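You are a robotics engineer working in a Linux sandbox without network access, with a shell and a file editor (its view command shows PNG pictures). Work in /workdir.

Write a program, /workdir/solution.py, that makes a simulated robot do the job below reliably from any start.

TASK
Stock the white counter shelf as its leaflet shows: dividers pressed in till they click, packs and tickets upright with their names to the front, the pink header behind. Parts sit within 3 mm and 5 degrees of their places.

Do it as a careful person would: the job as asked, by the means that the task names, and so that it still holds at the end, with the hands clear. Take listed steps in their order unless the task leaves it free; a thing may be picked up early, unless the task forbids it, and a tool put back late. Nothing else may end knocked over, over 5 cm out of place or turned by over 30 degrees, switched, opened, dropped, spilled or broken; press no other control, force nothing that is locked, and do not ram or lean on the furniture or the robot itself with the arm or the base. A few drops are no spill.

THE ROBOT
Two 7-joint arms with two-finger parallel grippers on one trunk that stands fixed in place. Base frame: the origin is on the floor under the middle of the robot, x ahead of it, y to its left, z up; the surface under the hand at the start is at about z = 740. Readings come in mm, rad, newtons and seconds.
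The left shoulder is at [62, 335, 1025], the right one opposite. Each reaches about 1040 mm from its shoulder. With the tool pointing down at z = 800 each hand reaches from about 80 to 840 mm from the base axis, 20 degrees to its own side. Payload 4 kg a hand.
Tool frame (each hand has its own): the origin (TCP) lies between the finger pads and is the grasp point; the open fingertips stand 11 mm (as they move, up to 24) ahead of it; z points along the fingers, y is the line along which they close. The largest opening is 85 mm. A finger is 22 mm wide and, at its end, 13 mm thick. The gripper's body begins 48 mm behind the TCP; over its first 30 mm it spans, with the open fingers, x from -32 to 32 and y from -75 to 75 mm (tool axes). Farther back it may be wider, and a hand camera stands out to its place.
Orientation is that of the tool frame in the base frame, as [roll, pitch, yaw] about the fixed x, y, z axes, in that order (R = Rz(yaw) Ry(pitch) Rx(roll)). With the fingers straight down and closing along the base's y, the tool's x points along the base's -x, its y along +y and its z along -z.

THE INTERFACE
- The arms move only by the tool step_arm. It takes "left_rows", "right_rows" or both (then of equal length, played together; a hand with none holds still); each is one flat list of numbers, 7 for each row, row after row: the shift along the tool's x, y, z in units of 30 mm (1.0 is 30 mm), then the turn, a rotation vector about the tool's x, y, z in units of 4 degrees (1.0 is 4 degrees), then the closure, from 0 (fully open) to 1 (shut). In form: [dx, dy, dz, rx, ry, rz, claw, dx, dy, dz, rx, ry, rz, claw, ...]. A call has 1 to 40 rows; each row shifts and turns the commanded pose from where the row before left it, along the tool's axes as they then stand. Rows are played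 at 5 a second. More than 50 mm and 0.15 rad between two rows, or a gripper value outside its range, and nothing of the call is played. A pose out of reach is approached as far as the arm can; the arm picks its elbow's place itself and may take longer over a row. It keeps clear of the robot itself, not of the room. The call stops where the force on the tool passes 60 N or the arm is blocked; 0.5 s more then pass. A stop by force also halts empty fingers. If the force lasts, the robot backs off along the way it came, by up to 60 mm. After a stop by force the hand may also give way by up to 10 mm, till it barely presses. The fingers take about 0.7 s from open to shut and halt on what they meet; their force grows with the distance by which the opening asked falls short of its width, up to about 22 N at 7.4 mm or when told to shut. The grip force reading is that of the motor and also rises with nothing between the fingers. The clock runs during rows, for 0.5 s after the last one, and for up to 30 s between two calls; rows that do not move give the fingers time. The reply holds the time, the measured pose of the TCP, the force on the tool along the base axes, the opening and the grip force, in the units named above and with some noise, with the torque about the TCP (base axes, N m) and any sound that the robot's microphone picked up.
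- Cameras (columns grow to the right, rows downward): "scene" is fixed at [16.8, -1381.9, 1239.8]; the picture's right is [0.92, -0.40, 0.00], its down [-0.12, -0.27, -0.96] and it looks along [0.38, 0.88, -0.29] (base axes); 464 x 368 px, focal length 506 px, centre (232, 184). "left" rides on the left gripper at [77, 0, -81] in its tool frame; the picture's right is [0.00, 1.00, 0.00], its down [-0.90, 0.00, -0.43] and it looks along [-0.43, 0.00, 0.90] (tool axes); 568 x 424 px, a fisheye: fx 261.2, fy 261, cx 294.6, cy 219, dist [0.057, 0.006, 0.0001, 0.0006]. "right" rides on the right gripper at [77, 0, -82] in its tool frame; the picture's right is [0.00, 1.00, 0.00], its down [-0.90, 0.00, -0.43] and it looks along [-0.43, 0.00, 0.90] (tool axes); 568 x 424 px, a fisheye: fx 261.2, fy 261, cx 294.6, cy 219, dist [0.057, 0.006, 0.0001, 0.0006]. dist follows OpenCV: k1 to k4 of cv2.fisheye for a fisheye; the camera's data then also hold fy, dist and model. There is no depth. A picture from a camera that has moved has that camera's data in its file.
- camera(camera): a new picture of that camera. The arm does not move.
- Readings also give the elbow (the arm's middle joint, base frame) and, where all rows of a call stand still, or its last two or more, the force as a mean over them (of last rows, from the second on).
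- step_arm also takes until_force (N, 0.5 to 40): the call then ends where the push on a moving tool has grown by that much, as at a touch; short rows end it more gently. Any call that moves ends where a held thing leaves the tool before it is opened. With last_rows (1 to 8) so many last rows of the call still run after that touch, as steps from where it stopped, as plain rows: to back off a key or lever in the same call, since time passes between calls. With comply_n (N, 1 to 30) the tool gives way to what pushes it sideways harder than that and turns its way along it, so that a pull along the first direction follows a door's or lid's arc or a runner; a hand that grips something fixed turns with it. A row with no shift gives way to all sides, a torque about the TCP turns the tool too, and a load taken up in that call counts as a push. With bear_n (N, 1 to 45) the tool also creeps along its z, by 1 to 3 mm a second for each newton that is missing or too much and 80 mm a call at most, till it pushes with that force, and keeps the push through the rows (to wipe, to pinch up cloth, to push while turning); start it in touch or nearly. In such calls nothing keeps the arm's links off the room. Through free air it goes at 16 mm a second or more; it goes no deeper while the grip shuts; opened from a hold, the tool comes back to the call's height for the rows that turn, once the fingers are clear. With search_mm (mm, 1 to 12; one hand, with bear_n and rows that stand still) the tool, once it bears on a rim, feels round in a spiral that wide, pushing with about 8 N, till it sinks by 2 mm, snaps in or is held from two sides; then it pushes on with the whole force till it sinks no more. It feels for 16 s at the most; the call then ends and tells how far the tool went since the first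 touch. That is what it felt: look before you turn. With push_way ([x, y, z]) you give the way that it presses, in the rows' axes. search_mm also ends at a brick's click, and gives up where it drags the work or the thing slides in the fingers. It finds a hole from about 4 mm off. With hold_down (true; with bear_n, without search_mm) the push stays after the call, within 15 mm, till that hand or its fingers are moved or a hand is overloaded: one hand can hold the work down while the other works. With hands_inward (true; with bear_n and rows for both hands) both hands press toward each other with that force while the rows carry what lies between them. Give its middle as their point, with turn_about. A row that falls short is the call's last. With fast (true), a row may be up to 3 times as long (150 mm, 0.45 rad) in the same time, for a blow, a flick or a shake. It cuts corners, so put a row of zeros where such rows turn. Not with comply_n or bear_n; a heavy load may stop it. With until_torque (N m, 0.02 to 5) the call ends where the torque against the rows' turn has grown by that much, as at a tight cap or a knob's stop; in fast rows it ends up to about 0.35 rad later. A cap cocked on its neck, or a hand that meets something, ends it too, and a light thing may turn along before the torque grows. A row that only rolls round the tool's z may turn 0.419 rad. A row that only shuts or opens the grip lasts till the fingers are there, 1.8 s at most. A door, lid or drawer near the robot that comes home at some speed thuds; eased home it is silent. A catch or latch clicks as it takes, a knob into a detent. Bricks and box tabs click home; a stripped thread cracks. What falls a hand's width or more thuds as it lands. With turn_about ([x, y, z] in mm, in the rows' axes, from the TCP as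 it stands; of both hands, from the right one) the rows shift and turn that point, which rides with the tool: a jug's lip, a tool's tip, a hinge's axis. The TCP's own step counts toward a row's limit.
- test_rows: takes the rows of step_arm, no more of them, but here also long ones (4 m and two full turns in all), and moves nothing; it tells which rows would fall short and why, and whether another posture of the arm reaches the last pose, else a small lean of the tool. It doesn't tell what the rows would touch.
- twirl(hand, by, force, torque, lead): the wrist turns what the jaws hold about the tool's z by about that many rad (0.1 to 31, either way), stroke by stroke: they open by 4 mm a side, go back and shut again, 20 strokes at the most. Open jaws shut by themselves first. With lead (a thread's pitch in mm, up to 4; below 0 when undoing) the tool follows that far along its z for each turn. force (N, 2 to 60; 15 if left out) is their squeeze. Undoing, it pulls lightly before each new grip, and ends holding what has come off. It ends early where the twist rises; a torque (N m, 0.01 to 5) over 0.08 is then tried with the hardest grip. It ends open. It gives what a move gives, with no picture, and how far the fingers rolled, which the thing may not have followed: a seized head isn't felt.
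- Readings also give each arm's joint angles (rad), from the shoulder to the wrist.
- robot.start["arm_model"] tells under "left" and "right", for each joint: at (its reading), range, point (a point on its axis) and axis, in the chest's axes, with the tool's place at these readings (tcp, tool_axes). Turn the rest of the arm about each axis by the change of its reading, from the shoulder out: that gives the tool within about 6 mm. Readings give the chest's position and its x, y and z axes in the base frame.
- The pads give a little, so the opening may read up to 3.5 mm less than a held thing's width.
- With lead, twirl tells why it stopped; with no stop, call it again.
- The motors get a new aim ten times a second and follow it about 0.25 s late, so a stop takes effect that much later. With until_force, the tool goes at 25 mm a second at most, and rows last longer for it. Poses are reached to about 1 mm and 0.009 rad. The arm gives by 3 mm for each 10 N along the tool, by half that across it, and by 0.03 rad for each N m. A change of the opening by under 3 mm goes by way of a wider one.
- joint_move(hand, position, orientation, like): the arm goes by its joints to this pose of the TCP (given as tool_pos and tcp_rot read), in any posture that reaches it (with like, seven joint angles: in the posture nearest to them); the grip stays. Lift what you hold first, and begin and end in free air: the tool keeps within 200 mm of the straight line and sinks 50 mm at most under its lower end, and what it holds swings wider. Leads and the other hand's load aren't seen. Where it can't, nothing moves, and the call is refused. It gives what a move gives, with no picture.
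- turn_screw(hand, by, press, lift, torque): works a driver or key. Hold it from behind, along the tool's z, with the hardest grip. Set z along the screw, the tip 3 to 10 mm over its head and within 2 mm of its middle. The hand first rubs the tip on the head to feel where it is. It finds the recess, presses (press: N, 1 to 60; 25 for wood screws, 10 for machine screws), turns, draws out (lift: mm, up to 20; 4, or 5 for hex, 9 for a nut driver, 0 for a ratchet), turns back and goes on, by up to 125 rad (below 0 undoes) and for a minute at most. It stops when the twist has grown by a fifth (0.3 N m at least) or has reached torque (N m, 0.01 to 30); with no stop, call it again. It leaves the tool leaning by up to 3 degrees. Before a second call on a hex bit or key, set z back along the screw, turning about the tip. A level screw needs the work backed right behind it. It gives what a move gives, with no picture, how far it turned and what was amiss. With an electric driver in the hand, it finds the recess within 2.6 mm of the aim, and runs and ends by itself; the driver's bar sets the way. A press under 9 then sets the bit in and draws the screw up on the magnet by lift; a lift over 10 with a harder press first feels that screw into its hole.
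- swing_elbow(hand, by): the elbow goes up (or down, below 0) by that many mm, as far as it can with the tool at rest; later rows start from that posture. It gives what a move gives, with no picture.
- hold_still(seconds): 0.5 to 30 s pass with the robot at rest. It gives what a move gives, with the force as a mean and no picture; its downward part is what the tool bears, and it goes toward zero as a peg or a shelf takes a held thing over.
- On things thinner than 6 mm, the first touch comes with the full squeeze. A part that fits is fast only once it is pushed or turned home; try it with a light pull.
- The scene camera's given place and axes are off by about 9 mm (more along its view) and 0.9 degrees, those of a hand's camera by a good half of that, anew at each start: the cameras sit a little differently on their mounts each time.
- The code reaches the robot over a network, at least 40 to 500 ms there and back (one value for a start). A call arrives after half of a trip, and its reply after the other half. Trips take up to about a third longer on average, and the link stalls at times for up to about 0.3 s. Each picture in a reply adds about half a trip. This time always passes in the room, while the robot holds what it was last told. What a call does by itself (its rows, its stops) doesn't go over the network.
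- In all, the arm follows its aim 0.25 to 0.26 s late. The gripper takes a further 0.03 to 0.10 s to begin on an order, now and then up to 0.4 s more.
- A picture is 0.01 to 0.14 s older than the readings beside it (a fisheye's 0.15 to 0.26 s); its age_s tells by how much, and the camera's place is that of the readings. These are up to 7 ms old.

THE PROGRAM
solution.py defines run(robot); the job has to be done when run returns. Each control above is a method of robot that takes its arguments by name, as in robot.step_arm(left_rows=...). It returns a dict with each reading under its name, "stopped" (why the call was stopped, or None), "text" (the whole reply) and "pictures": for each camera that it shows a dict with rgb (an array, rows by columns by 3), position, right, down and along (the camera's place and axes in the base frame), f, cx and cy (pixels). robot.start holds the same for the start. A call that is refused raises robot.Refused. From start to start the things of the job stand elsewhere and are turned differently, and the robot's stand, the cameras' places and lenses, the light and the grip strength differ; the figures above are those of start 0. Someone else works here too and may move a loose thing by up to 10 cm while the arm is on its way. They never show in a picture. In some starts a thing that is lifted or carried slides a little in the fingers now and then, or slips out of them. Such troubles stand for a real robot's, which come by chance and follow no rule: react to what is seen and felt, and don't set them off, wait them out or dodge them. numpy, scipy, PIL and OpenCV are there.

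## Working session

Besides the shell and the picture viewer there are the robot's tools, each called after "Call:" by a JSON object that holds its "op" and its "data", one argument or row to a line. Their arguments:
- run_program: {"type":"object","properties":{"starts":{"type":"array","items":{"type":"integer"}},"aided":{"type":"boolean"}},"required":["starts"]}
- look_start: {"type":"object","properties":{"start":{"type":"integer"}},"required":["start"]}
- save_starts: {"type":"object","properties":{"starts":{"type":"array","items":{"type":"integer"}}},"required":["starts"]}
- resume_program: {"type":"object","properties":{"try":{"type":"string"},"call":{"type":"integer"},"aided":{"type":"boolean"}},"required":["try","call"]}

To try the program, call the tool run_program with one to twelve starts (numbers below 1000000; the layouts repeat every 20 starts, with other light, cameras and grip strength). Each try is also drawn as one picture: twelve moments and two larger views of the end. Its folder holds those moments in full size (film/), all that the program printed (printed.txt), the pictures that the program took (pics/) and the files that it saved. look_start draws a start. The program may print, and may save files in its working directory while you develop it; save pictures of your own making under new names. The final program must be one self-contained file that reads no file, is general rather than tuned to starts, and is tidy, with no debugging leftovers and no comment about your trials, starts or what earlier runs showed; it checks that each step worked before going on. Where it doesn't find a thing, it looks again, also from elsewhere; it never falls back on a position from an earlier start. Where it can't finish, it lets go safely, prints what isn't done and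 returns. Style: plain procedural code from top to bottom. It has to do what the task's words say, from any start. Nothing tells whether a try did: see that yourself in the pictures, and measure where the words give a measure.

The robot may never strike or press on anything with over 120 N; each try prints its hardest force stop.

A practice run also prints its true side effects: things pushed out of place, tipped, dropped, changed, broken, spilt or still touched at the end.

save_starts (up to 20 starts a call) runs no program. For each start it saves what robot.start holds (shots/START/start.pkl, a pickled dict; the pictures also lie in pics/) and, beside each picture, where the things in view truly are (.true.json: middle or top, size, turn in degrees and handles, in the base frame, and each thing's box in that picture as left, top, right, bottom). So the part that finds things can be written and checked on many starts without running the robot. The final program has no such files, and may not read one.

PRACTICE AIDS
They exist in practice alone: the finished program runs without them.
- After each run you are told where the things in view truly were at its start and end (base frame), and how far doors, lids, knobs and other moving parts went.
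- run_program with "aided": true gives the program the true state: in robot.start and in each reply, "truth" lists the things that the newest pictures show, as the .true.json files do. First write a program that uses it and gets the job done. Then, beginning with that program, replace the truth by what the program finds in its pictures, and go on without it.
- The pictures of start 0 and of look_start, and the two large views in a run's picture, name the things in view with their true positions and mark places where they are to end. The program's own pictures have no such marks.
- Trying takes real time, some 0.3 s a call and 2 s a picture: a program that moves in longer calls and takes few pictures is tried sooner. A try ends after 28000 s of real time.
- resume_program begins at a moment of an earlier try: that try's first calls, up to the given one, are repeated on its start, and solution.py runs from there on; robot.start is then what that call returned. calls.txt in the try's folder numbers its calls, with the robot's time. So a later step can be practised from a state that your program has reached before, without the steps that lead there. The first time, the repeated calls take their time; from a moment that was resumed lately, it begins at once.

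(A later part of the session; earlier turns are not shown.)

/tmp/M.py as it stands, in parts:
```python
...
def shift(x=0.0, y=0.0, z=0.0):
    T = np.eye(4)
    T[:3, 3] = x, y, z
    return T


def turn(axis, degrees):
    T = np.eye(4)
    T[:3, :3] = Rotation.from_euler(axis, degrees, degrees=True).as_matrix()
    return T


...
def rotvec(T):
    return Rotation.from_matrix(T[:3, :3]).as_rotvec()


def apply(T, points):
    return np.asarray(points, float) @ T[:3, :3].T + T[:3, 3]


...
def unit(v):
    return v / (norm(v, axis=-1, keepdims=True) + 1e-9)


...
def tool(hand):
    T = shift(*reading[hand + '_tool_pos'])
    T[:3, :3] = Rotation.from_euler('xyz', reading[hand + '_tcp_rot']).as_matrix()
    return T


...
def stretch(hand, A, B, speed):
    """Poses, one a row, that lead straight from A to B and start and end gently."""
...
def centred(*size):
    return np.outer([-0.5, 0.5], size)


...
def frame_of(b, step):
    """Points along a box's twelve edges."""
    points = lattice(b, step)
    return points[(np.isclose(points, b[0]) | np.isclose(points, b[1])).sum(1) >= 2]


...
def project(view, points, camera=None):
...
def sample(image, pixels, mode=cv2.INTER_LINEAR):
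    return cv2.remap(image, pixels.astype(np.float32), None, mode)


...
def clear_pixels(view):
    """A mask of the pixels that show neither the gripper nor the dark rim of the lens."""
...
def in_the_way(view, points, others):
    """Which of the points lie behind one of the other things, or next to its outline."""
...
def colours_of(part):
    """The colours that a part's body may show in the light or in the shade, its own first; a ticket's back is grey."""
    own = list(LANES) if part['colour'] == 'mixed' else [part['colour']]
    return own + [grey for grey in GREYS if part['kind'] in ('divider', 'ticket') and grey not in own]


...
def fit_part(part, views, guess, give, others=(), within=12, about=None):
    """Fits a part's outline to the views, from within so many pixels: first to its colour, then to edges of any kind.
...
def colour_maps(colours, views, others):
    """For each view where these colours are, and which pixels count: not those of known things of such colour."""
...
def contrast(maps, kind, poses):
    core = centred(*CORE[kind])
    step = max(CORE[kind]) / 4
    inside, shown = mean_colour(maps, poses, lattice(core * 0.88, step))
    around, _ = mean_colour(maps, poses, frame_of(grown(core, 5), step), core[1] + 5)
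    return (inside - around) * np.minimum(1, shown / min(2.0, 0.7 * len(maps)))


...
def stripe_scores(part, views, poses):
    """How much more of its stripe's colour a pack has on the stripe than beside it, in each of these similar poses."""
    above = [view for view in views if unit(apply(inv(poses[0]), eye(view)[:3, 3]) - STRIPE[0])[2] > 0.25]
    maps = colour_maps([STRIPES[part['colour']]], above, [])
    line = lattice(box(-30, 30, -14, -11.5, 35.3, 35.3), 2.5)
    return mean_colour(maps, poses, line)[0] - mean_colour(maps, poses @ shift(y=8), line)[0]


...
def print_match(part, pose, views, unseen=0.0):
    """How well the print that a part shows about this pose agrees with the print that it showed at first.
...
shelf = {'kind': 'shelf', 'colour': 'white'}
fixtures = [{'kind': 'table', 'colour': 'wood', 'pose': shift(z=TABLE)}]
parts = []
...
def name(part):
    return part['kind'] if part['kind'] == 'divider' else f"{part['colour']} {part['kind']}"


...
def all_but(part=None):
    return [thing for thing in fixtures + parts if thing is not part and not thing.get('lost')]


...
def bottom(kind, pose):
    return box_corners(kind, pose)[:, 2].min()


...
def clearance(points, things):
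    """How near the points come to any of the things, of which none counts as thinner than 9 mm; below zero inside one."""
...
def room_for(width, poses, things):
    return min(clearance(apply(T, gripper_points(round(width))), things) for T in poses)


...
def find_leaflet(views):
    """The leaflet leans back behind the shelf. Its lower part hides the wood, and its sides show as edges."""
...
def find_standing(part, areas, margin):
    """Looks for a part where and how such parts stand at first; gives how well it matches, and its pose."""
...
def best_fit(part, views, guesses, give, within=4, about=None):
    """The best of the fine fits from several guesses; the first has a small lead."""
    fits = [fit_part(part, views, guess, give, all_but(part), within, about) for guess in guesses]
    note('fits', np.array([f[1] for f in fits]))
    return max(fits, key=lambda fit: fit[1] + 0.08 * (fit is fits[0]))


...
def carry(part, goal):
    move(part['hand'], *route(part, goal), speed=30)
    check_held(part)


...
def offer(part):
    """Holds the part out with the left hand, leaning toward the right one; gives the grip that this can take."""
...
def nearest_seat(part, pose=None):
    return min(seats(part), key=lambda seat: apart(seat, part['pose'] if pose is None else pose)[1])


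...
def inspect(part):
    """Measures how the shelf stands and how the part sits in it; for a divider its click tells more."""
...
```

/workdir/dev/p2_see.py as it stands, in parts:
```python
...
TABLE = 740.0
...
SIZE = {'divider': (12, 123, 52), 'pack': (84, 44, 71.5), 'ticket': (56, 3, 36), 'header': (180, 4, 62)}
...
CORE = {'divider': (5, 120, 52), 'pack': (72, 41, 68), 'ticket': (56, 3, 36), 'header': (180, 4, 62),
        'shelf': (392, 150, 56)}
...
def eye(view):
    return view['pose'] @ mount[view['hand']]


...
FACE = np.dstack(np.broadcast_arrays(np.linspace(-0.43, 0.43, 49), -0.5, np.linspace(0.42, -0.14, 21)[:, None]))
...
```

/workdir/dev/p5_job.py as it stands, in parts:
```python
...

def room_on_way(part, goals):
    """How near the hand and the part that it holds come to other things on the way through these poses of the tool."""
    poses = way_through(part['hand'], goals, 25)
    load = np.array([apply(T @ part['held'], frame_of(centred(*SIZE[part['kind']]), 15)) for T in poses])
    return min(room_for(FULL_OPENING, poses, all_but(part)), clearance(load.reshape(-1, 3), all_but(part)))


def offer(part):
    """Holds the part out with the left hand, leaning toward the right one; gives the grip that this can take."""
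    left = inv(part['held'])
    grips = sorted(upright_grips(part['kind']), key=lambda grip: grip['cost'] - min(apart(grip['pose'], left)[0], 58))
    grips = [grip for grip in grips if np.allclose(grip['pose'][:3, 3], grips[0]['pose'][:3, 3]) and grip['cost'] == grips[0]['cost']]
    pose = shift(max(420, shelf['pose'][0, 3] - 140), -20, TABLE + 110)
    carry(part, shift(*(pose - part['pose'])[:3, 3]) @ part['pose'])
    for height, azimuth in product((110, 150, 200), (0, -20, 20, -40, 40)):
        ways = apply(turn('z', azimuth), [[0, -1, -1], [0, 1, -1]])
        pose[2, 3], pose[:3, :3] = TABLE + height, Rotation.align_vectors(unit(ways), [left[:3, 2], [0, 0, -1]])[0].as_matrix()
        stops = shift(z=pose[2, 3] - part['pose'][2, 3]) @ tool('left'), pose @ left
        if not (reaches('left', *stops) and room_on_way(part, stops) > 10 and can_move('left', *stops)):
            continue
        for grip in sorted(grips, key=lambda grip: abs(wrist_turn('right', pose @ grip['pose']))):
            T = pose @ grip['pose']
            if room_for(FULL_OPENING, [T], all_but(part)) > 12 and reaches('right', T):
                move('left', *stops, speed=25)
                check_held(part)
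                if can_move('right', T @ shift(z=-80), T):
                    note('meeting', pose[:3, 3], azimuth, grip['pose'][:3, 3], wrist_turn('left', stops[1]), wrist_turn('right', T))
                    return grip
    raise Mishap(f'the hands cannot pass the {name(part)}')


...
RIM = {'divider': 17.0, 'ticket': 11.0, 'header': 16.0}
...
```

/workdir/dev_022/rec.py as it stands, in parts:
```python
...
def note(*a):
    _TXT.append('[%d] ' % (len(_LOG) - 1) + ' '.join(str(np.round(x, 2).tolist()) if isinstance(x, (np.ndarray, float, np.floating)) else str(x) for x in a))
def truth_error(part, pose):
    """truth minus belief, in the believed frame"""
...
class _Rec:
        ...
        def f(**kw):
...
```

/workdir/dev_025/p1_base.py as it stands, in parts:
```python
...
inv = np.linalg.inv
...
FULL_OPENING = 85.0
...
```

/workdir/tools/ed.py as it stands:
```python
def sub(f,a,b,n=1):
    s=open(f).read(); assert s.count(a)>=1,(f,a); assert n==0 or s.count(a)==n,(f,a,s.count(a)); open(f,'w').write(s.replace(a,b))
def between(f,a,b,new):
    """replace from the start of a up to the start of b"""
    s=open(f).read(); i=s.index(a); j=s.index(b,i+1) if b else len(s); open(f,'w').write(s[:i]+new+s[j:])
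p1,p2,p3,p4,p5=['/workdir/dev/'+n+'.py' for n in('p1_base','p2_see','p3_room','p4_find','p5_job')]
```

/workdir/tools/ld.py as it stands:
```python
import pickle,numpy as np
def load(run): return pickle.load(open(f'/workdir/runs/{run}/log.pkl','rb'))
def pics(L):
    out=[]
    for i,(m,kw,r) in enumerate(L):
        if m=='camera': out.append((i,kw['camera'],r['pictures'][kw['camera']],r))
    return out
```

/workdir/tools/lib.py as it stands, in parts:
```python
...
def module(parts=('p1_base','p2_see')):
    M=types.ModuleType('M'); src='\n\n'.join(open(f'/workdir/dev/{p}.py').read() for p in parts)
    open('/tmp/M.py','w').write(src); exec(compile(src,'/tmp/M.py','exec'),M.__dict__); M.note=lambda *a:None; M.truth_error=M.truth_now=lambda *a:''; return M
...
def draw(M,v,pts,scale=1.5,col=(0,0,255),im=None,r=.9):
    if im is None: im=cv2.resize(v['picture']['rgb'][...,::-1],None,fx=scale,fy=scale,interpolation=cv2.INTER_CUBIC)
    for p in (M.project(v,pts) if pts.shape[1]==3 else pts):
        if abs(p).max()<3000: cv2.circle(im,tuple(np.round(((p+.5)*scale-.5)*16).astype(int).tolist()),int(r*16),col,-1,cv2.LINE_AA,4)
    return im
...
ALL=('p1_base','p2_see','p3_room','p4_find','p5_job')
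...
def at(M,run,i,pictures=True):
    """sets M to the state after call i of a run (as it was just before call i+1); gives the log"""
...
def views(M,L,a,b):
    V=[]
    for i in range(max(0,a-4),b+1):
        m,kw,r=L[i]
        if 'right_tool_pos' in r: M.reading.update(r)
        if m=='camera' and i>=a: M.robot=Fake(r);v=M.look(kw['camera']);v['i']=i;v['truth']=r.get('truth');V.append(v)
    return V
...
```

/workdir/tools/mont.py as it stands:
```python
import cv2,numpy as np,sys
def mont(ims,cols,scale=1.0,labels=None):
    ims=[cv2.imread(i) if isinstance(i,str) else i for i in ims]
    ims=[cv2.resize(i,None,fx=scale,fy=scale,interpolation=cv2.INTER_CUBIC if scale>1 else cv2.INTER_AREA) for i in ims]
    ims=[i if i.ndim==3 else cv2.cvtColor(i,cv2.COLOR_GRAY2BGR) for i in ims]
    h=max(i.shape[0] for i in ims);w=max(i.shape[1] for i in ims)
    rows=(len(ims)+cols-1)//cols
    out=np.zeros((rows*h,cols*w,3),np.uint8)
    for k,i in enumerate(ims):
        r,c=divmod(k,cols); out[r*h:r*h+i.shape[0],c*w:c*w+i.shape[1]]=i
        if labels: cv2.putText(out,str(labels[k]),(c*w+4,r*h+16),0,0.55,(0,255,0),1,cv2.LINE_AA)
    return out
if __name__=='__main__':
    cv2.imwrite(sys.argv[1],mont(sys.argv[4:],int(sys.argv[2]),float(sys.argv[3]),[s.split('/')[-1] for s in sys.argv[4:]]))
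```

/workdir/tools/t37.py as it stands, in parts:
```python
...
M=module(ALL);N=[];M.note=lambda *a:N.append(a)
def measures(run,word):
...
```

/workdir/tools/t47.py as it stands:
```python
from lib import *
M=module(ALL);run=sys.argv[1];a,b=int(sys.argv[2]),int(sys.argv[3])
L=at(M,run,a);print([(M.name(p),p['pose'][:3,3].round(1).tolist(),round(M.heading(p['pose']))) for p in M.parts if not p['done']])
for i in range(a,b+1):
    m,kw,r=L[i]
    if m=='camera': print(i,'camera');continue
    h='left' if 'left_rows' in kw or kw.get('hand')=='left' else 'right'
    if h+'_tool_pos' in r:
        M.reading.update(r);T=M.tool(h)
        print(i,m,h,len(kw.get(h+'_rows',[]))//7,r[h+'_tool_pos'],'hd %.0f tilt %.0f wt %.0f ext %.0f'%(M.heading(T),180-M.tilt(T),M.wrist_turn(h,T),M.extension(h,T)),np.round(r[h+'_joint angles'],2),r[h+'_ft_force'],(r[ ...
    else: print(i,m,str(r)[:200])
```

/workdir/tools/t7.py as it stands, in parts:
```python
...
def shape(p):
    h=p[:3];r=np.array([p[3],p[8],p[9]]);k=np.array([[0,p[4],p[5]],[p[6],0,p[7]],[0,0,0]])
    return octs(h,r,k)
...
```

```bash
cd /workdir/tools; cat > /tmp/e.py <<'EOF'
import sys; sys.path.insert(0,'/workdir/tools')
from ed import *
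between(p5,'def measure_at_seat(part, views):','def inspect(part):',
'''def measure_at_seat(part, views):
    """Gives the pose of a part that has been put in, and how sure it is.

    A pack may be shifted on its lane's floor. A card may lean in its slot, stand behind it or have one end on its rim."""
    kind, seat = part['kind'], nearest_seat(part)
    foot = seat @ shift(z=-SIZE[kind][2] / 2)
    if kind == 'pack':
        guesses = [seat @ shift(du, dv) for du, dv in ((0, 0), (0, -4), (0, 4), (0, -8), (4, 0), (-4, 0))]
        pose, quality = best_fit(part, views, guesses, [3, 3, 0, 0, 0, 0.05], about=foot)
    else:
        guesses = [foot @ turn('x', lean) @ inv(foot) @ seat for lean in (0, -2, 2, -4, 4, -6, 6)] + [seat @ shift(y=6)]
        pose, quality = best_fit(part, views, guesses, [1, 0.7, 0, 0.05, 0, 0.01], within=2, about=foot)
        cocked = [seat @ shift(z=RIM[kind] / 2) @ turn('y', side * np.degrees(RIM[kind] / SIZE[kind][0])) for side in (-1, 1)]
        matches = [(pose, print_match(part, pose, views, unseen=quality * (kind == 'header')))]
        pose, quality = max(matches + [(each, print_match(part, each, views) - 0.15) for each in cocked], key=lambda match: match[1])
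    note('measure', name(part), (inv(seat) @ pose)[:3, 3], np.degrees(rotvec(inv(seat) @ pose)), quality, 'TRUE', truth_error(part, seat))
    return pose, quality


''')
EOF
python /tmp/e.py
cat > t56.py <<'EOF'
from t37 import *
for run in sys.argv[2:]:
    o=[]
    for i,p,V,full,seat,true,t,q0 in measures(run,sys.argv[1]):
        kind=p['kind']
        c=[seat @ M.shift(z=M.RIM[kind] / 2) @ M.turn('y', side * np.degrees(M.RIM[kind] / M.SIZE[kind][0])) for side in (-1, 1)]
        o.append('%s%d %s %.2f/%.2f%s'%('F' if full else '',i,kind[0],q0,max(M.print_match(p,e,V) for e in c),'!!!' if true[2]>2 else ''))
    print(run,' | '.join(o),flush=True)
EOF
export OMP_NUM_THREADS=1; cd ../runs; A=$(ls -d 024* 023*); B=$(ls -d 025* 022*); cd ../tools; (python t56.py 'ticket|header' $A > /tmp/a0 2>&1 & python t56.py 'ticket|header' $B > /tmp/a1 2>&1; wait); cat /tmp/a0 /tmp/a1
```

```text
023_start10 182 t 0.89/0.51 | 222 t 0.92/0.45 | 267 t 0.95/0.54 | 364 t 0.95/0.50 | 419 h 0.98/0.00 | F427 h 0.99/0.00 | F427 t 0.67/0.55 | F427 t 0.77/0.62 | F427 t 0.62/0.47 | F427 t 0.71/0.51
023_start12 177 t 0.81/0.57 | 215 t 0.93/0.52 | 254 t 0.96/0.68 | 306 t 0.95/0.44 | 353 h 0.97/0.00 | F361 h 0.92/0.00 | F361 t 0.70/0.67 | F361 t 0.69/0.58 | F361 t 0.41/0.41 | 365 t 0.94/0.61 | 365 t 0.58/0.42
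023_start15 168 t 0.94/0.60 | 218 t 0.94/0.64 | 341 t 0.95/0.56 | 400 t 0.94/0.53 | 456 h 0.88/0.46 | F464 h 0.94/0.00 | F464 t 0.85/0.60 | F464 t 0.75/0.62 | F464 t 0.44/0.42 | F464 t 0.83/0.62
023_start19 175 t 0.96/0.46 | 282 t 0.96/0.60 | 377 t 0.95/0.62 | 425 t 0.96/0.58 | 476 h 0.95/0.00 | F484 h 0.87/0.00 | F484 t 0.77/0.61 | F484 t 0.86/0.74 | F484 t 0.62/0.54 | F484 t 0.81/0.62
023_start3 171 t 0.91/0.50 | 235 t 0.90/0.53 | 257 t 0.93/0.67 | 292 t 0.92/0.49 | 438 h 0.71/0.00 | 446 h 0.15/0.00 | F450 h 0.70/0.00 | F450 t 0.76/0.57 | F450 t 0.83/0.59 | F450 t 0.77/0.00 | F450 t 0.81/0.53
023_start6 189 t 0.92/0.42 | 298 t 0.64/0.68 | 316 t 0.88/0.47 | 367 t 0.93/0.60 | 384 t 0.93/0.42 | 434 h 0.96/0.00 | F442 h 0.98/0.00 | F442 t 0.74/0.57 | F442 t 0.54/0.47 | F442 t 0.72/0.54 | 446 t 0.89/0.54 | 446 t 0.67/0.44
024_start60 429 t 0.93/0.66 | 455 t 0.94/0.68 | 481 t 0.94/0.56 | 500 t 0.95/0.60 | 527 h 0.93/0.00 | F535 h 0.93/0.00 | F535 t 0.70/0.62 | F535 t 0.91/0.66 | F535 t 0.51/0.52 | F535 t 0.80/0.59
024_start61 450 t 0.95/0.66 | 470 t 0.94/0.69 | 489 t 0.94/0.62 | 510 t 0.94/0.60 | 532 h 0.94/0.00 | F540 h 0.47/0.00 | F540 t 0.89/0.69 | F540 t 0.67/0.55 | F540 t 0.48/0.43 | F540 t 0.82/0.68
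024_start62 398 t 0.89/0.49 | 419 t 0.94/0.54 | 445 t 0.94/0.65 | 464 t 0.95/0.50 | 484 h 0.97/0.00 | F492 h 0.22/0.00 | F496 h 0.97/0.00 | F496 t 0.90/0.00 | F496 t 0.78/0.54 | F496 t 0.88/0.00 | F496 t 0.83/0.48
024_start63 441 t 0.89/0.62 | 460 t 0.90/0.68 | 484 t 0.90/0.66 | 507 t 0.85/0.62 | 530 t 0.92/0.74 | 552 h 0.97/0.00 | F564 h 0.50/0.00 | F564 t 0.79/0.62 | F564 t 0.57/0.60 | F564 t 0.56/0.59 | F564 t 0.50/0.46
024_start64 425 t 0.97/0.62 | 444 t 0.96/0.68 | 466 t 0.96/0.62 | 558 t 0.96/0.59 | 579 h 0.97/0.00 | F606 h 0.97/0.00 | F606 t 0.83/0.00 | F606 t 0.64/0.72 | 610 t 0.96/0.56 | 610 t 0.65/0.67 | 610 t 0.67/0.62
024_start65 429 t 0.96/0.57 | 452 t 0.96/0.59 | 468 t 0.97/0.67 | 492 t 0.97/0.54 | 584 h 0.95/0.00 | F592 h 0.52/0.36 | F592 t 0.86/0.66 | F592 t 0.86/0.68 | F592 t 0.62/0.51 | F592 t 0.80/0.49
024_start66 436 t 0.94/0.59 | 459 t 0.94/0.52 | 490 t 0.93/0.61 | 510 t 0.93/0.50 | 531 h 0.96/0.00 | F539 h 0.97/0.00 | F539 t 0.70/0.50 | F539 t 0.59/0.55 | F539 t 0.66/0.57 | F539 t 0.75/0.56
024_start67 447 t 0.83/0.52 | 528 t 0.96/0.48 | 549 t 0.95/0.53 | 577 t 0.97/0.54 | 600 h 0.89/0.00 | F623 h 0.43/0.00 | F623 t 0.70/0.39 | F623 t 0.86/0.52 | F623 t 0.54/0.00 | F623 t 0.73/0.49
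024_start68 438 t 0.94/0.70 | 466 t 0.94/0.74 | 492 t 0.90/0.60 | 513 t 0.95/0.69 | 538 h 0.88/0.00 | F546 h 0.98/0.00 | F546 t 0.87/0.74 | F546 t 0.55/0.51 | F546 t 0.46/0.40 | F546 t 0.81/0.74
024_start69 445 t 0.95/0.61 | 471 t 0.96/0.65 | 497 t 0.96/0.66 | 521 t 0.95/0.70 | 549 h 0.92/0.00 | F576 h 0.85/0.00 | F576 t 0.58/0.00 | F576 t 0.89/0.00 | F576 t 0.00/0.00 | 580 t 0.96/0.65 | 580 t 0.64/0.64
022_start13 376 t 0.91/0.57 | 418 t 0.92/0.60 | 436 t 0.92/0.63 | 453 t 0.91/0.62 | 493 h 0.94/0.49 | F501 h 0.32/0.21 | F505 h 0.93/0.46 | F505 t 0.86/0.60 | F505 t 0.61/0.60 | F505 t 0.85/0.29 | F505 t 0.82/0.55
022_start14 612 t 0.94/0.59 | 692 t 0.48/0.41 | 734 t 0.50/0.78 | 765 t 0.92/0.74 | 823 h 0.95/0.00 | F835 h 0.69/0.00 | F835 t 0.48/0.42 | F835 t 0.72/0.57 | F835 t 0.35/0.00 | 839 t 0.48/0.60 | 839 t 0.85/0.75
022_start15 768 t 0.94/0.49 | 811 t 0.96/0.56 | 1050 h 0.91/0.46 | F1058 h 0.96/0.00 | F1058 t 0.00/0.48 | 1062 t 0.94/0.52 | 1062 t 0.77/0.46
022_start17 398 t 0.90/0.69 | 432 t 0.91/0.76 | 510 t 0.93/0.56 | 530 t 0.95/0.62 | 590 h 0.85/0.00 | F655 h 0.88/0.00 | F655 t 0.83/0.77 | F655 t 0.58/0.63 | F655 t 0.00/0.55 | 659 t 0.88/0.53 | 659 t 0.78/0.65
022_start18 488 t 0.90/0.53 | 511 t 0.94/0.70 | 533 t 0.92/0.57 | 553 t 0.92/0.69 | 661 h 0.92/0.00 | F669 h 0.58/0.00 | F669 t 0.88/0.69 | F669 t 0.00/0.61 | 673 t 0.89/0.51 | 673 t 0.77/0.00
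022_start2 450 t 0.91/0.45 | 468 t 0.87/0.55 | 487 t 0.93/0.60 | 533 t 0.95/0.51 | 856 h 0.97/0.00 | F868 h 0.97/0.00 | F868 t 0.88/0.00 | F868 t 0.77/0.60 | F868 t 0.93/0.00 | F868 t 0.87/0.59
022_start5 531 t 0.96/0.60 | 554 t 0.95/0.70 | 657 t 0.93/0.26 | 681 t 0.95/0.57 | 719 t 0.98/0.56 | 778 h 0.92/0.00 | F790 h 0.64/0.00 | F790 t 0.75/0.00 | F790 t 0.82/0.72 | F790 t 0.75/0.00 | F790 t 0.68/0.55
022_start8 587 t 0.91/0.63 | 639 t 0.89/0.68 | 678 t 0.91/0.63 | 695 t 0.92/0.61 | 777 h 0.95/0.00 | F799 h 0.94/0.00 | F799 t 0.84/0.00 | F799 t 0.80/0.00 | F799 t 0.00/0.00 | 803 t 0.90/0.64 | 803 t 0.77/0.63
025_start70 387 t 0.83/0.49 | 449 t 0.96/0.55 | 485 t 0.93/0.51 | 528 t 0.97/0.54 | 548 h 0.89/0.00 | F563 h 0.72/0.00 | F563 t 0.90/0.55 | F563 t 0.92/0.60 | F563 t 0.93/0.65 | F563 t 0.94/0.67 | 581 h 0.90/0.47 | F589 h 0.63/0.00 | F589 t 0.90/0.60 | F589 t 0.94/0.62 | F589 t 0.95/0.63 | F589 t 0.94/0.68 | F601 h 0.96/0.00 | F601 t 0.92/0.53 | F601 t 0.94/0.58 | F601 t 0.94/0.60 | F601 t 0.95/0.65
025_start71 457 t 0.95/0.60 | 506 t 0.92/0.67 | 563 t 0.94/0.57 | 614 t 0.96/0.58 | 647 h 0.89/0.00 | F661 h 0.73/0.00 | F661 t 0.91/0.78 | F661 t 0.91/0.68 | F661 t 0.89/0.70 | F661 t 0.86/0.72 | F716 h 0.71/0.00 | F716 t 0.92/0.74 | F716 t 0.89/0.66 | F716 t 0.92/0.71 | F716 t 0.91/0.71 | F728 h 0.69/0.00 | F728 t 0.91/0.77 | F728 t 0.90/0.73 | F728 t 0.93/0.69 | F728 t 0.89/0.68
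025_start73 441 t 0.67/0.48 | 462 t 0.93/0.60 | 483 t 0.76/0.51 | 528 t 0.88/0.50 | 607 h 0.92/0.48 | F623 h 0.97/0.00 | F623 t 0.90/0.68 | F623 t 0.54/0.57 | F623 t 0.85/0.63 | F623 t 0.85/0.60 | F651 h 0.97/0.00 | F651 t 0.91/0.67 | F651 t 0.53/0.51 | F651 t 0.86/0.59 | F651 t 0.91/0.60 | F663 h 0.98/0.00 | F663 t 0.91/0.65 | F663 t 0.55/0.56 | F663 t 0.82/0.56 | F663 t 0.88/0.64
025_start74 511 t 0.89/0.57 | 550 t 0.90/0.56 | 573 t 0.86/0.63 | 596 t 0.90/0.59 | 618 h 0.98/0.00 | F633 h 0.64/0.00 | F633 t 0.89/0.78 | F633 t 0.84/0.69 | F633 t 0.84/0.70 | F633 t 0.93/0.77 | F662 h 0.72/0.00 | F662 t 0.92/0.63 | F662 t 0.87/0.66 | F662 t 0.84/0.71 | F662 t 0.94/0.65 | F674 h 0.65/0.00 | F674 t 0.90/0.73 | F674 t 0.86/0.70 | F674 t 0.83/0.69 | F674 t 0.90/0.77
025_start76 510 t 0.93/0.49 | 538 t 0.97/0.57 | 560 t 0.93/0.57 | 579 t 0.94/0.54 | 607 h 0.97/0.00 | F622 h 0.84/0.00 | F622 t 0.89/0.69 | F622 t 0.95/0.68 | F622 t 0.93/0.64 | F622 t 0.94/0.60 | F649 h 0.81/0.00 | F649 t 0.88/0.71 | F649 t 0.93/0.78 | F649 t 0.95/0.72 | F649 t 0.93/0.79 | F672 h 0.63/0.00 | F672 t 0.90/0.71 | F672 t 0.93/0.66 | F672 t 0.94/0.65 | F672 t 0.91/0.65
025_start77 452 t 0.91/0.75 | 566 t 0.93/0.70 | 589 t 0.56/0.60 | 673 t 0.88/0.58 | 723 t 0.91/0.62 | 747 h 0.89/0.39 | F762 h 0.98/0.00 | F762 t 0.90/0.71 | F762 t 0.93/0.78 | F762 t 0.86/0.62 | F762 t 0.90/0.64 | F793 h 0.98/0.00 | F793 t 0.90/0.74 | F793 t 0.92/0.84 | F793 t 0.85/0.67 | F793 t 0.94/0.60 | F805 h 0.85/0.00 | F805 t 0.92/0.72 | F805 t 0.93/0.85 | F805 t 0.80/0.67 | F805 t 0.93/0.67
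025_start78 464 t 0.94/0.59 | 507 t 0.94/0.62 | 525 t 0.95/0.72 | 545 t 0.95/0.69 | 580 h 0.98/0.00 | F595 h 0.69/0.00 | F595 t 0.96/0.72 | F595 t 0.88/0.63 | F595 t 0.92/0.73 | F595 t 0.90/0.68 | F635 h 0.65/0.00 | F635 t 0.97/0.74 | F635 t 0.88/0.65 | F635 t 0.90/0.78 | F635 t 0.90/0.75 | F647 h 0.79/0.00 | F647 t 0.93/0.74 | F647 t 0.89/0.65 | F647 t 0.92/0.74 | F647 t 0.92/0.71
025_start79 575 t 0.93/0.67 | 597 t 0.96/0.70 | 617 t 0.96/0.55 | 638 t 0.95/0.69 | 769 h 0.49/0.00!!! | F784 h 0.37/0.00!!! | F784 t 0.91/0.76 | F784 t 0.95/0.70 | F784 t 0.94/0.55 | F784 t 0.93/0.73 | 806 h 0.45/0.88!!! | F814 h 0.33/0.00!!! | F814 t 0.91/0.75 | F814 t 0.94/0.69 | F814 t 0.92/0.57 | F814 t 0.90/0.71 | 818 h 0.37/0.85!!! | 943 h 0.95/0.00 | F951 h 0.96/0.00 | F951 t 0.89/0.76 | F951 t 0.91/0.69 | F951 t 0.93/0.52 | F951 t 0.90/0.71 | 1014 h 0.87/0.50
```

```bash
cd /workdir/tools; export OMP_NUM_THREADS=1; cat > t57.py <<'EOF'
from t37 import *
ims=[]
for i,p,V,full,seat,true,t,q0 in measures('025_start79','header'):
    if i not in(769,806,784): continue
    kind=p['kind']
    c=[seat]+[seat @ M.shift(z=M.RIM[kind] / 2) @ M.turn('y', side * np.degrees(M.RIM[kind] / M.SIZE[kind][0])) for side in (-1, 1)]
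    for v in V:
        o=[]
        for pose in c:
            points=M.apply(pose, M.FACE[::4, ::6].reshape(-1, 3) * M.CORE[kind]);
            clear = M.sample(M.clear_pixels(v), M.project(v, points[None]), cv2.INTER_NEAREST)[0] > 0
            o.append((clear.mean().round(2),(~M.in_the_way(v, points, [x for x in M.parts if x is not p])).mean().round(2),M.unit(M.apply(M.inv(pose),M.eye(v)[:3,3]))[1].round(2)))
        print(i,np.array(o).tolist())
        if i!=784:
            im=draw(M,v,M.apply(c[0], M.FACE[::4, ::6].reshape(-1, 3) * M.CORE[kind]),scale=1.2,col=(0,255,0));m=cv2.resize(M.clear_pixels(v),im.shape[1::-1]);im[m==0]//=2;ims.append(im)
cv2.imwrite('/workdir/view/a.png',np.vstack([np.hstack(ims[:2]),np.hstack(ims[2:])]))
EOF
python t57.py
```

```text
769 [[0.8, 1.0, -0.53], [0.78, 1.0, -0.54], [0.78, 1.0, -0.54]]
769 [[0.35, 1.0, -0.46], [0.24, 1.0, -0.48], [0.3, 1.0, -0.48]]
784 [[0.54, 1.0, -0.81], [0.44, 1.0, -0.82], [0.46, 1.0, -0.82]]
784 [[0.06, 1.0, -0.86], [0.04, 1.0, -0.87], [0.0, 1.0, -0.87]]
784 [[0.0, 1.0, -0.81], [0.0, 1.0, -0.82], [0.0, 1.0, -0.82]]
784 [[0.0, 1.0, -0.68], [0.0, 1.0, -0.69], [0.0, 1.0, -0.69]]
806 [[0.89, 1.0, -0.53], [0.89, 1.0, -0.55], [0.89, 1.0, -0.55]]
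806 [[0.5, 1.0, -0.47], [0.39, 1.0, -0.48], [0.43, 1.0, -0.48]]
```

View /workdir/view/a.png

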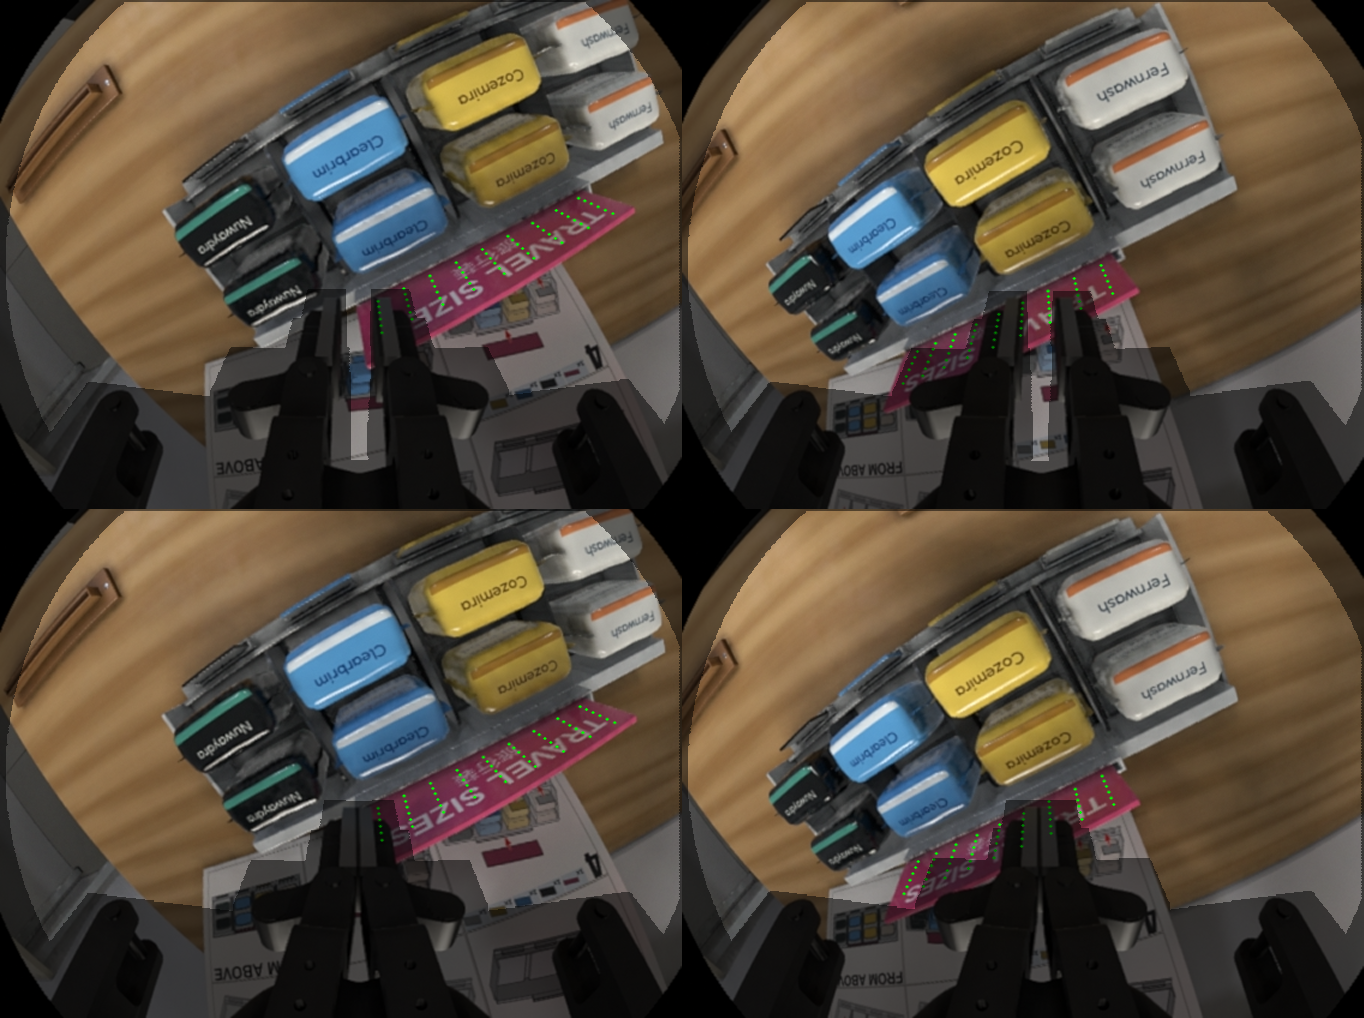

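```bash
cd /workdir/tools; cat > /tmp/e.py <<'EOF'
import sys; sys.path.insert(0,'/workdir/tools')
from ed import *
between(p5,"        pose, quality = best_fit(part, views, guesses, [1, 0.7, 0, 0.05, 0, 0.01]","    note('measure'",
'''        guesses += [seat @ shift(z=RIM[kind] / 2) @ turn('y', side * np.degrees(RIM[kind] / SIZE[kind][0])) for side in (-1, 1)]
        pose, quality = best_fit(part, views, guesses, [1, 0.7, 0, 0.05, 0, 0.01], within=2, about=foot)
        quality = print_match(part, pose, views, unseen=quality * (kind == 'header'))
''')
EOF
python /tmp/e.py
cat > t56.py <<'EOF'
from t37 import *
for run in sys.argv[2:]:
    o=[]
    for i,p,V,full,seat,true,t,q0 in measures(run,sys.argv[1]):
        pose,q=M.measure_at_seat(p,V);f=N[-2][1];a,b=max(f[0]+.08,f[:-2].max()),f[-2:].max()
        if b>a-.15 or true[2]>2: o.append('%s%d %s %.2f/%.2f q%.2f%s'%('F' if full else '',i,M.name(p),a,b,q,'!!!' if true[2]>2 else ''))
    print(run,' | '.join(o),flush=True)
EOF
export OMP_NUM_THREADS=1; cd ../runs; A=$(ls -d 024* 023*); B=$(ls -d 025* 022*); cd ../tools; (python t56.py 'ticket|header' $A > /tmp/a0 2>&1 & python t56.py 'ticket|header' $B > /tmp/a1 2>&1; wait); cat /tmp/a0 /tmp/a1
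```

```text
023_start10 
023_start12 
023_start15 
023_start19 
023_start3 446 pink header 0.08/0.00 q0.00
023_start6 
024_start60 F535 blue ticket 0.79/0.66 q0.70
024_start61 
024_start62 
024_start63 
024_start64 
024_start65 
024_start66 
024_start67 F623 pink header 0.08/0.00 q0.00
024_start68 
024_start69 F576 blue ticket 0.91/0.88 q0.00 | F576 white ticket 0.08/0.00 q0.00 | F576 black ticket 0.90/0.76 q0.00
022_start13 
022_start14 
022_start15 
022_start17 F655 pink header 0.08/0.00 q0.00
022_start18 F669 blue ticket 0.72/0.59 q0.00
022_start2 F868 blue ticket 0.88/0.74 q0.00
022_start5 
022_start8 F799 white ticket 0.08/0.00 q0.00 | F799 blue ticket 1.01/0.94 q0.00 | F799 black ticket 0.86/0.84 q0.00
025_start70 
025_start71 
025_start73 
025_start74 
025_start76 
025_start77 
025_start78 
025_start79 769 pink header 0.57/0.93 q0.93!!! | F784 pink header 0.37/0.62 q0.62!!! | 806 pink header 0.53/0.92 q0.83!!! | F814 pink header 0.41/0.61 q0.61!!! | 818 pink header 0.56/0.93 q0.80!!!
```

```bash
cd /workdir/tools; cat > /tmp/e.py <<'EOF'
import sys; sys.path.insert(0,'/workdir/tools')
from ed import *
between(p5,"def room_on_way(part, goals):","def offer(part):",
'''def room_on_way(part, A, B):
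    """How near the hand and the part that it holds come to other things between two poses of the tool."""
    poses = stretch(part['hand'], A, B, 25)
    load = np.array([apply(T @ part['held'], frame_of(centred(*SIZE[part['kind']]), 15)) for T in poses])
    return min(room_for(FULL_OPENING, poses, all_but(part)), clearance(load.reshape(-1, 3), all_but(part)))


''')
sub(p5,"room_on_way(part, stops)","room_on_way(part, *stops)")
sub(p5,"    carry(part, shift(*(pose - part['pose'])[:3, 3]) @ part['pose'])\n","    carry(part, shift(*(pose - part['pose'])[:2, 3], TABLE + 108 - bottom(part['kind'], part['pose'])) @ part['pose'])\n")
EOF
python /tmp/e.py; cat t49.py | head -40; cat t48.py | head -40; python t47.py 024_start60 1 64 | cut -c1-110 | head -70
```

```text
from lib import *
M=module(ALL);run=sys.argv[1]
L=at(M,run,62);V=views(M,L,20,34)
V=[v for v in V if v['hand']=='left'][-4:]
print(M.wood_tone, M.shelf['pose'][:3,3], M.fixtures[2]['pose'][:3,3])
P=M.shift(608,247,775.75)@M.turn('z',-93)
M.parts[:]=[]
maps=M.colour_maps(['white'],V,M.all_but())
ims=[]
for v,(_,m) in zip(V,maps):
    ims.append(np.vstack([v['picture']['rgb'][...,::-1],np.dstack([255*m[...,0],v['shares']['black'],128*m[...,1]]).astype(np.uint8)])[::1,::1])
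    px=M.project(v,M.apply(P,M.lattice(M.box(-25,25,0,15,35,35),5)));t=M.sample(v['tones'],px[None])[0]-M.wood_tone['left'];print(np.median(t,0))
    t=M.sample(v['tones'],M.project(v,M.apply(P,M.lattice(M.box(-25,25,-22,-22,-20,20),5)))[None])[0]-M.wood_tone['left'];print('  front',np.median(t,0))
print(M.contrast(maps,'pack',P[None]))
cv2.imwrite('/workdir/view/a.png',cv2.resize(np.hstack(ims),None,fx=.6,fy=.6,interpolation=cv2.INTER_AREA))
from lib import *
M=module(ALL);run=sys.argv[1]
L=at(M,run,62);V=views(M,L,20,34)
V=[v for v in V if v['hand']=='left'][-4:]
p=[p for p in M.parts if M.name(p)=='white pack']
ims=[]
for v in V:
    im=None
    for q in p:
        pts,_=M.outline('pack',M.apply(M.inv(q['pose']),M.eye(v)[:3,3]),4);im=draw(M,v,M.apply(q['pose'],pts),scale=1.2,im=im,r=.7)
    ims.append(im)
cv2.imwrite('/workdir/view/a.png',np.vstack([np.hstack(ims[:2]),np.hstack(ims[2:4])]))
print([v['i'] for v in V])
[]
1 joint_move left 0 [449.3, 250.6, 1020.0] hd 20 tilt 0 wt -148 ext 499 [-0.12  0.27 -0.41  1.66  0.11  1.24  
2 step_arm left 3 [450.8, 250.1, 1020.1] hd 20 tilt 0 wt -147 ext 501 [-0.12  0.27 -0.41  1.65  0.12  1.24  2.
3 joint_move right 0 [450.3, -230.2, 1019.7] hd -20 tilt 0 wt 145 ext 505 [ 0.02  0.27 -0.29  1.64  0.08  1.24
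4 step_arm right 3 [449.2, -230.3, 1020.0] hd -20 tilt 0 wt 145 ext 503 [ 0.02  0.27 -0.3   1.65  0.08  1.24  
5 camera
6 camera
7 step_arm right 16 [380.3, -479.3, 1020.8] hd -60 tilt 0 wt 145 ext 464 [-0.42  0.14  0.02  1.79  0.    1.21 
8 step_arm left 17 [508.6, -19.8, 890.3] hd 10 tilt 0 wt -132 ext 597 [ 0.45  0.79 -0.41  1.26  0.31  1.16  2.
9 camera
10 step_arm left 20 [510.2, 0.4, 899.7] hd 90 tilt 0 wt -54 ext 589 [ 0.59  0.71 -0.06  1.3   0.04  1.13  0.92
11 camera
12 step_arm left 21 [460.1, 20.5, 910.0] hd -180 tilt 0 wt 38 ext 544 [ 0.87  0.6   0.35  1.51 -0.22  1.07 -0.
13 camera
14 step_arm left 26 [327.8, 428.8, 1020.5] hd 55 tilt 0 wt -144 ext 415 [ 0.03 -0.03  0.38  1.97  0.01  1.19  
15 step_arm right 16 [506.8, -263.0, 889.8] hd -20 tilt 0 wt 151 ext 485 [-0.02  0.53 -0.24  1.71  0.15  0.92 
16 camera
17 step_arm right 14 [505.4, -62.1, 890.4] hd 0 tilt 0 wt 148 ext 548 [ 0.33  0.67 -0.36  1.47  0.26  1.04  2.
18 camera
19 step_arm right 21 [484.6, -51.3, 890.1] hd -90 tilt 0 wt 56 ext 539 [ 0.6   0.61  0.04  1.52 -0.03  1.01  1
20 camera
21 step_arm right 21 [455.4, -152.0, 910.4] hd 180 tilt 0 wt -25 ext 475 [ 0.77  0.46  0.5   1.78 -0.26  0.96 
22 camera
23 step_arm right 21 [506.1, -282.0, 901.3] hd -90 tilt 0 wt 83 ext 483 [ 0.19  0.48  0.12  1.73 -0.07  0.93  
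24 camera
25 step_arm right 16 [381.7, -480.6, 1020.8] hd -60 tilt 0 wt 145 ext 467 [-0.32  0.15  0.13  1.78 -0.02  1.22
26 step_arm left 15 [505.5, 266.4, 939.0] hd 90 tilt 0 wt -82 ext 503 [ 0.36  0.44  0.32  1.66 -0.15  1.06  1.
27 camera
28 step_arm left 17 [596.3, 176.9, 941.1] hd 30 tilt 0 wt -133 ext 600 [ 0.3   0.67  0.05  1.24 -0.03  1.23  2
29 camera
30 step_arm left 13 [447.9, 195.5, 939.9] hd 30 tilt 0 wt -130 ext 467 [ 0.36  0.35  0.04  1.79 -0.02  1.    2
31 camera
32 step_arm left 40 [465.4, 98.0, 939.9] hd -90 tilt 0 wt 120 ext 519 [ 1.13  0.62  1.01  1.62 -0.56  1.22 -1.
33 step_arm left 2 [466.6, 95.6, 940.5] hd -90 tilt 0 wt 121 ext 522 [ 1.14  0.63  1.01  1.61 -0.56  1.22 -1.5
34 camera
35 step_arm left 38 [328.5, 430.3, 1018.0] hd 55 tilt 0 wt -144 ext 414 [ 0.43 -0.04  0.78  1.99  0.03  1.18  
36 step_arm right 37 [466.1, -413.9, 939.4] hd 90 tilt 0 wt -79 ext 468 [ 0.3   0.41  0.7   1.8  -0.3   1.04 -
37 camera
38 step_arm right 33 [504.8, -603.5, 939.8] hd -90 tilt 0 wt 121 ext 565 [-0.59  0.59 -0.05  1.39  0.03  1.16 
39 camera
40 step_arm right 16 [616.0, -503.1, 939.5] hd -42 tilt 0 wt 154 ext 621 [-0.43  0.75 -0.26  1.11  0.19  1.3  
41 camera
42 step_arm right 13 [447.1, -482.8, 939.4] hd -47 tilt 0 wt 154 ext 469 [-0.6   0.39 -0.3   1.76  0.13  1.01 
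43 camera
44 step_arm right 40 [304.3, -476.8, 914.0] hd 46 tilt 0 wt -104 ext 343 [-0.02  0.14  0.59  2.22 -0.1   0.81 
45 step_arm right 13 [276.1, -472.6, 910.0] hd -7 tilt 0 wt -154 ext 321 [ 0.06  0.1   0.72  2.29 -0.09  0.78 
46 camera
47 step_arm right 40 [315.7, -443.2, 910.2] hd -140 tilt 0 wt 63 ext 336 [-0.25  0.13  0.19  2.23 -0.03  0.78 
48 camera
49 step_arm right 15 [317.0, -493.7, 910.3] hd 180 tilt 0 wt 32 ext 359 [-0.22  0.19  0.4   2.16 -0.1   0.81  
50 camera
51 step_arm right 21 [324.9, -83.3, 889.0] hd 91 tilt 0 wt -133 ext 403 [ 1.43  0.44  0.92  2.04 -0.46  0.87 -
52 camera
53 step_arm right 33 [324.9, -304.2, 889.5] hd -90 tilt 0 wt 83 ext 316 [ 0.43  0.15  0.39  2.31 -0.1   0.7   
54 camera
55 step_arm right 19 [327.0, -182.9, 889.3] hd -20 tilt 0 wt 130 ext 352 [ 0.57  0.23  0.08  2.19 -0.02  0.73 
56 camera
57 step_arm right 12 [285.7, -84.4, 860.0] hd 0 tilt 0 wt 132 ext 366 [ 0.76  0.35 -0.08  2.14  0.04  0.65  2.
58 camera
59 step_arm right 12 [286.2, 17.2, 859.4] hd -0 tilt 0 wt 122 ext 442 [ 0.94  0.49 -0.06  1.89  0.04  0.76  2.
60 camera
61 step_arm right 12 [286.7, 115.5, 860.6] hd 0 tilt 0 wt 117 ext 525 [ 1.06  0.64 -0.06  1.58  0.04  0.92  2.
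62 camera
63 step_arm right 2 [286.8, 115.5, 860.7] hd 0 tilt 0 wt 117 ext 525 [ 1.06  0.64 -0.06  1.58  0.04  0.92  2.0
64 step_arm right 40 [305.9, -185.1, 832.9] hd 167 tilt 0 wt -44 ext 308 [ 1.15  0.41  0.8   2.35 -0.56  0.57 
```

```bash
cd /workdir/tools; cat > t58.py <<'EOF'
"""true and false packs in the survey: match and stripe"""
from lib import *
M=module(ALL)
for run in sys.argv[1:]:
    L=load(run);cams=[i for i,l in enumerate(L[:90]) if l[0]=='camera'][:27]
    L=at(M,run,cams[-1]+1);V=views(M,L,0,cams[-1]);A=[V[10:14],V[14:18]]
    M.fixtures[2]=M.find_leaflet(V[:10]);S=M.shelf['pose'][:2,3]
    if run=='025_start76': M.parts[:]=[p for p in M.parts if not(p['kind']=='pack' and p['pose'][1,3]>480)]
    for p in M.parts:
        if p['kind']!='pack': continue
        vs=A[int(p['pose'][1,3]<S[1])];pose,q=M.fit_part(p,vs,p['pose'],M.ON_THE_LEVEL,M.all_but(p))
        c=M.contrast(M.colour_maps(M.colours_of(p),vs,M.all_but(p)),'pack',pose[None])[0]
        print('T',run,p['colour'],*(pose[:2,3]-S).round(),'%.2f %.2f'%(np.sqrt(max(c,0)*q),M.stripe_scores(p,vs,pose[None])[0]),flush=True)
    for col in M.LANES:
        p=dict(kind='pack',colour=col,place=None,hand=None)
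        m,pose=M.find_standing(p,A+[[],[],[]],80);vs=A[int(pose[1,3]<S[1])]
        print('F',run,col,*(pose[:2,3]-S).round(),'%.2f %.2f'%(m,M.stripe_scores(p,vs,pose[None])[0]),flush=True)
EOF
export OMP_NUM_THREADS=1; cd ../runs; A=$(ls -d 024* 023* 021_start0 021_start1); B=$(ls -d 025* 022* 021_start11 021_start3); cd ../tools; (python t58.py $A > /tmp/a0 2>&1 & python t58.py $B > /tmp/a1 2>&1; wait); cat /tmp/a0 /tmp/a1 > /tmp/packs.txt; grep -v '^[TF] ' /tmp/packs.txt | head; python3 - <<'EOF'
import numpy as np
R=[l.split() for l in open('/tmp/packs.txt') if l[:2] in('T ','F ')]
for c in('white','yellow','blue','black'):
    for k in 'TF':
        a=np.array([[float(x) for x in r[3:]] for r in R if r[0]==k and r[2]==c])
        print(c,k,len(a),'match',np.percentile(a[:,2],[0,5,50,95,100]).round(2),'stripe',np.percentile(a[:,3],[0,5,50,95,100]).round(2))
a=np.array([[float(x) for x in r[3:]] for r in R if r[0]=='T'])
for s in(1,-1): b=a[a[:,1]*s>0];print(b[:,:2].min(0),b[:,:2].max(0))
print([r for r in R if r[0]=='F' and float(r[5])>.44])
EOF
```

```text
white T 71 match [0.78 0.82 0.87 0.9  0.92] stripe [0.5  0.68 0.82 0.92 0.94]
white F 36 match [0.43 0.47 0.58 0.62 0.82] stripe [0.   0.   0.   0.   0.96]
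yellow T 72 match [0.64 0.73 0.79 0.86 0.88] stripe [0.09 0.17 0.7  0.95 0.96]
yellow F 36 match [0.   0.   0.   0.04 0.05] stripe [-0.04  0.    0.    0.04  0.15]
blue T 72 match [0.76 0.79 0.85 0.88 0.88] stripe [0.82 0.89 0.95 0.96 0.97]
blue F 36 match [0.   0.   0.01 0.03 0.05] stripe [-0.06 -0.01  0.14  0.48  0.85]
black T 72 match [0.49 0.53 0.62 0.69 0.7 ] stripe [0.58 0.85 0.94 0.97 0.97]
black F 36 match [0.13 0.24 0.34 0.52 0.54] stripe [-0.04 -0.01 -0.    0.    0.02]
[-180.  213.] [160. 437.]
[-138. -420.] [ 167. -242.]
[['F', '021_start0', 'white', '202.0', '202.0', '0.61', '-0.00'], ['F', '021_start1', 'white', '222.0', '216.0', '0.51', '0.00'], ['F', '023_start10', 'white', '218.0', '-218.0', '0.61', '0.00'], ['F', '023_start10', 'black', '-309.0', '-326.0', '0.45', '-0.00'], ['F', '023_start12', 'white', '169.0', '-165.0', '0.53', '0.00'], ['F', '023_start15', 'white', '222.0', '197.0', '0.61', '0.00'], ['F', '023_start19', 'white', '221.0', '74.0', '0.47', '-0.00'], ['F', '023_start3', 'white', '197.0', '-203.0', '0.55', '0.00'], ['F', '023_start6', 'white', '175.0', '-148.0', '0.47', '0.00'], ['F', '024_start60', 'white', '200.0', '204.0', '0.62', '-0.00'], ['F', '024_start61', 'white', '220.0', '213.0', '0.61', '0.00'], ['F', '024_start61', 'black', '-317.0', '-328.0', '0.46', '-0.00'], ['F', '024_start62', 'white', '208.0', '183.0', '0.58', '0.00'], ['F', '024_start62', 'black', '-311.0', '-361.0', '0.54', '-0.00'], ['F', '024_start63', 'white', '194.0', '181.0', '0.59', '0.00'], ['F', '024_start64', 'white', '226.0', '80.0', '0.49', '0.00'], ['F', '024_start65', 'white', '203.0', '201.0', '0.59', '-0.00'], ['F', '024_start66', 'white', '193.0', '-148.0', '0.57', '0.00'], ['F', '024_start68', 'white', '197.0', '184.0', '0.58', '0.00'], ['F', '024_start69',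 'white', '209.0', '123.0', '0.50', '-0.00'], ['F', '021_start11', 'white', '205.0', '159.0', '0.56', '0.00'], ['F', '021_start3', 'white', '191.0', '182.0', '0.54', '-0.00'], ['F', '022_start13', 'white', '197.0', '210.0', '0.59', '0.00'], ['F', '022_start14', 'white', '200.0', '224.0', '0.60', '0.00'], ['F', '022_start15', 'white', '222.0', '198.0', '0.61', '0.00'], ['F', '022_start17', 'white', '195.0', '209.0', '0.59', '-0.00'], ['F', '022_start18', 'white', '196.0', '197.0', '0.60', '-0.00'], ['F', '022_start2', 'white', '221.0', '182.0', '0.62', '0.00'], ['F', '022_start2', 'black', '-311.0', '-362.0', '0.50', '-0.00'], ['F', '022_start5', 'white', '204.0', '204.0', '0.63', '-0.00'], ['F', '022_start8', 'white', '212.0', '186.0', '0.60', '0.00'], ['F', '025_start70', 'white', '213.0', '167.0', '0.58', '-0.00'], ['F', '025_start70', 'black', '-309.0', '-327.0', '0.52', '-0.00'], ['F', '025_start71', 'white', '206.0', '160.0', '0.57', '-0.00'], ['F', '025_start73', 'white', '199.0', '206.0', '0.62', '0.00'], ['F', '025_start74', 'white', '183.0', '-158.0', '0.57', '0.00'], ['F', '025_start76', 'white', '109.0', '302.0', '0.82', '0.96'], ['F', '025_start76', 'black', '-310.0', '-365.0', '0.52', '0.00'], ['F', '025_start77', 'white', '198.0', '209.0', '0.61', '0.00'], ['F', '025_start78', 'white', '194.0', '195.0', '0.55', '0.00'], ['F', '025_start79', 'white', '221.0', '577.0', '0.56', '0.00']]
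```

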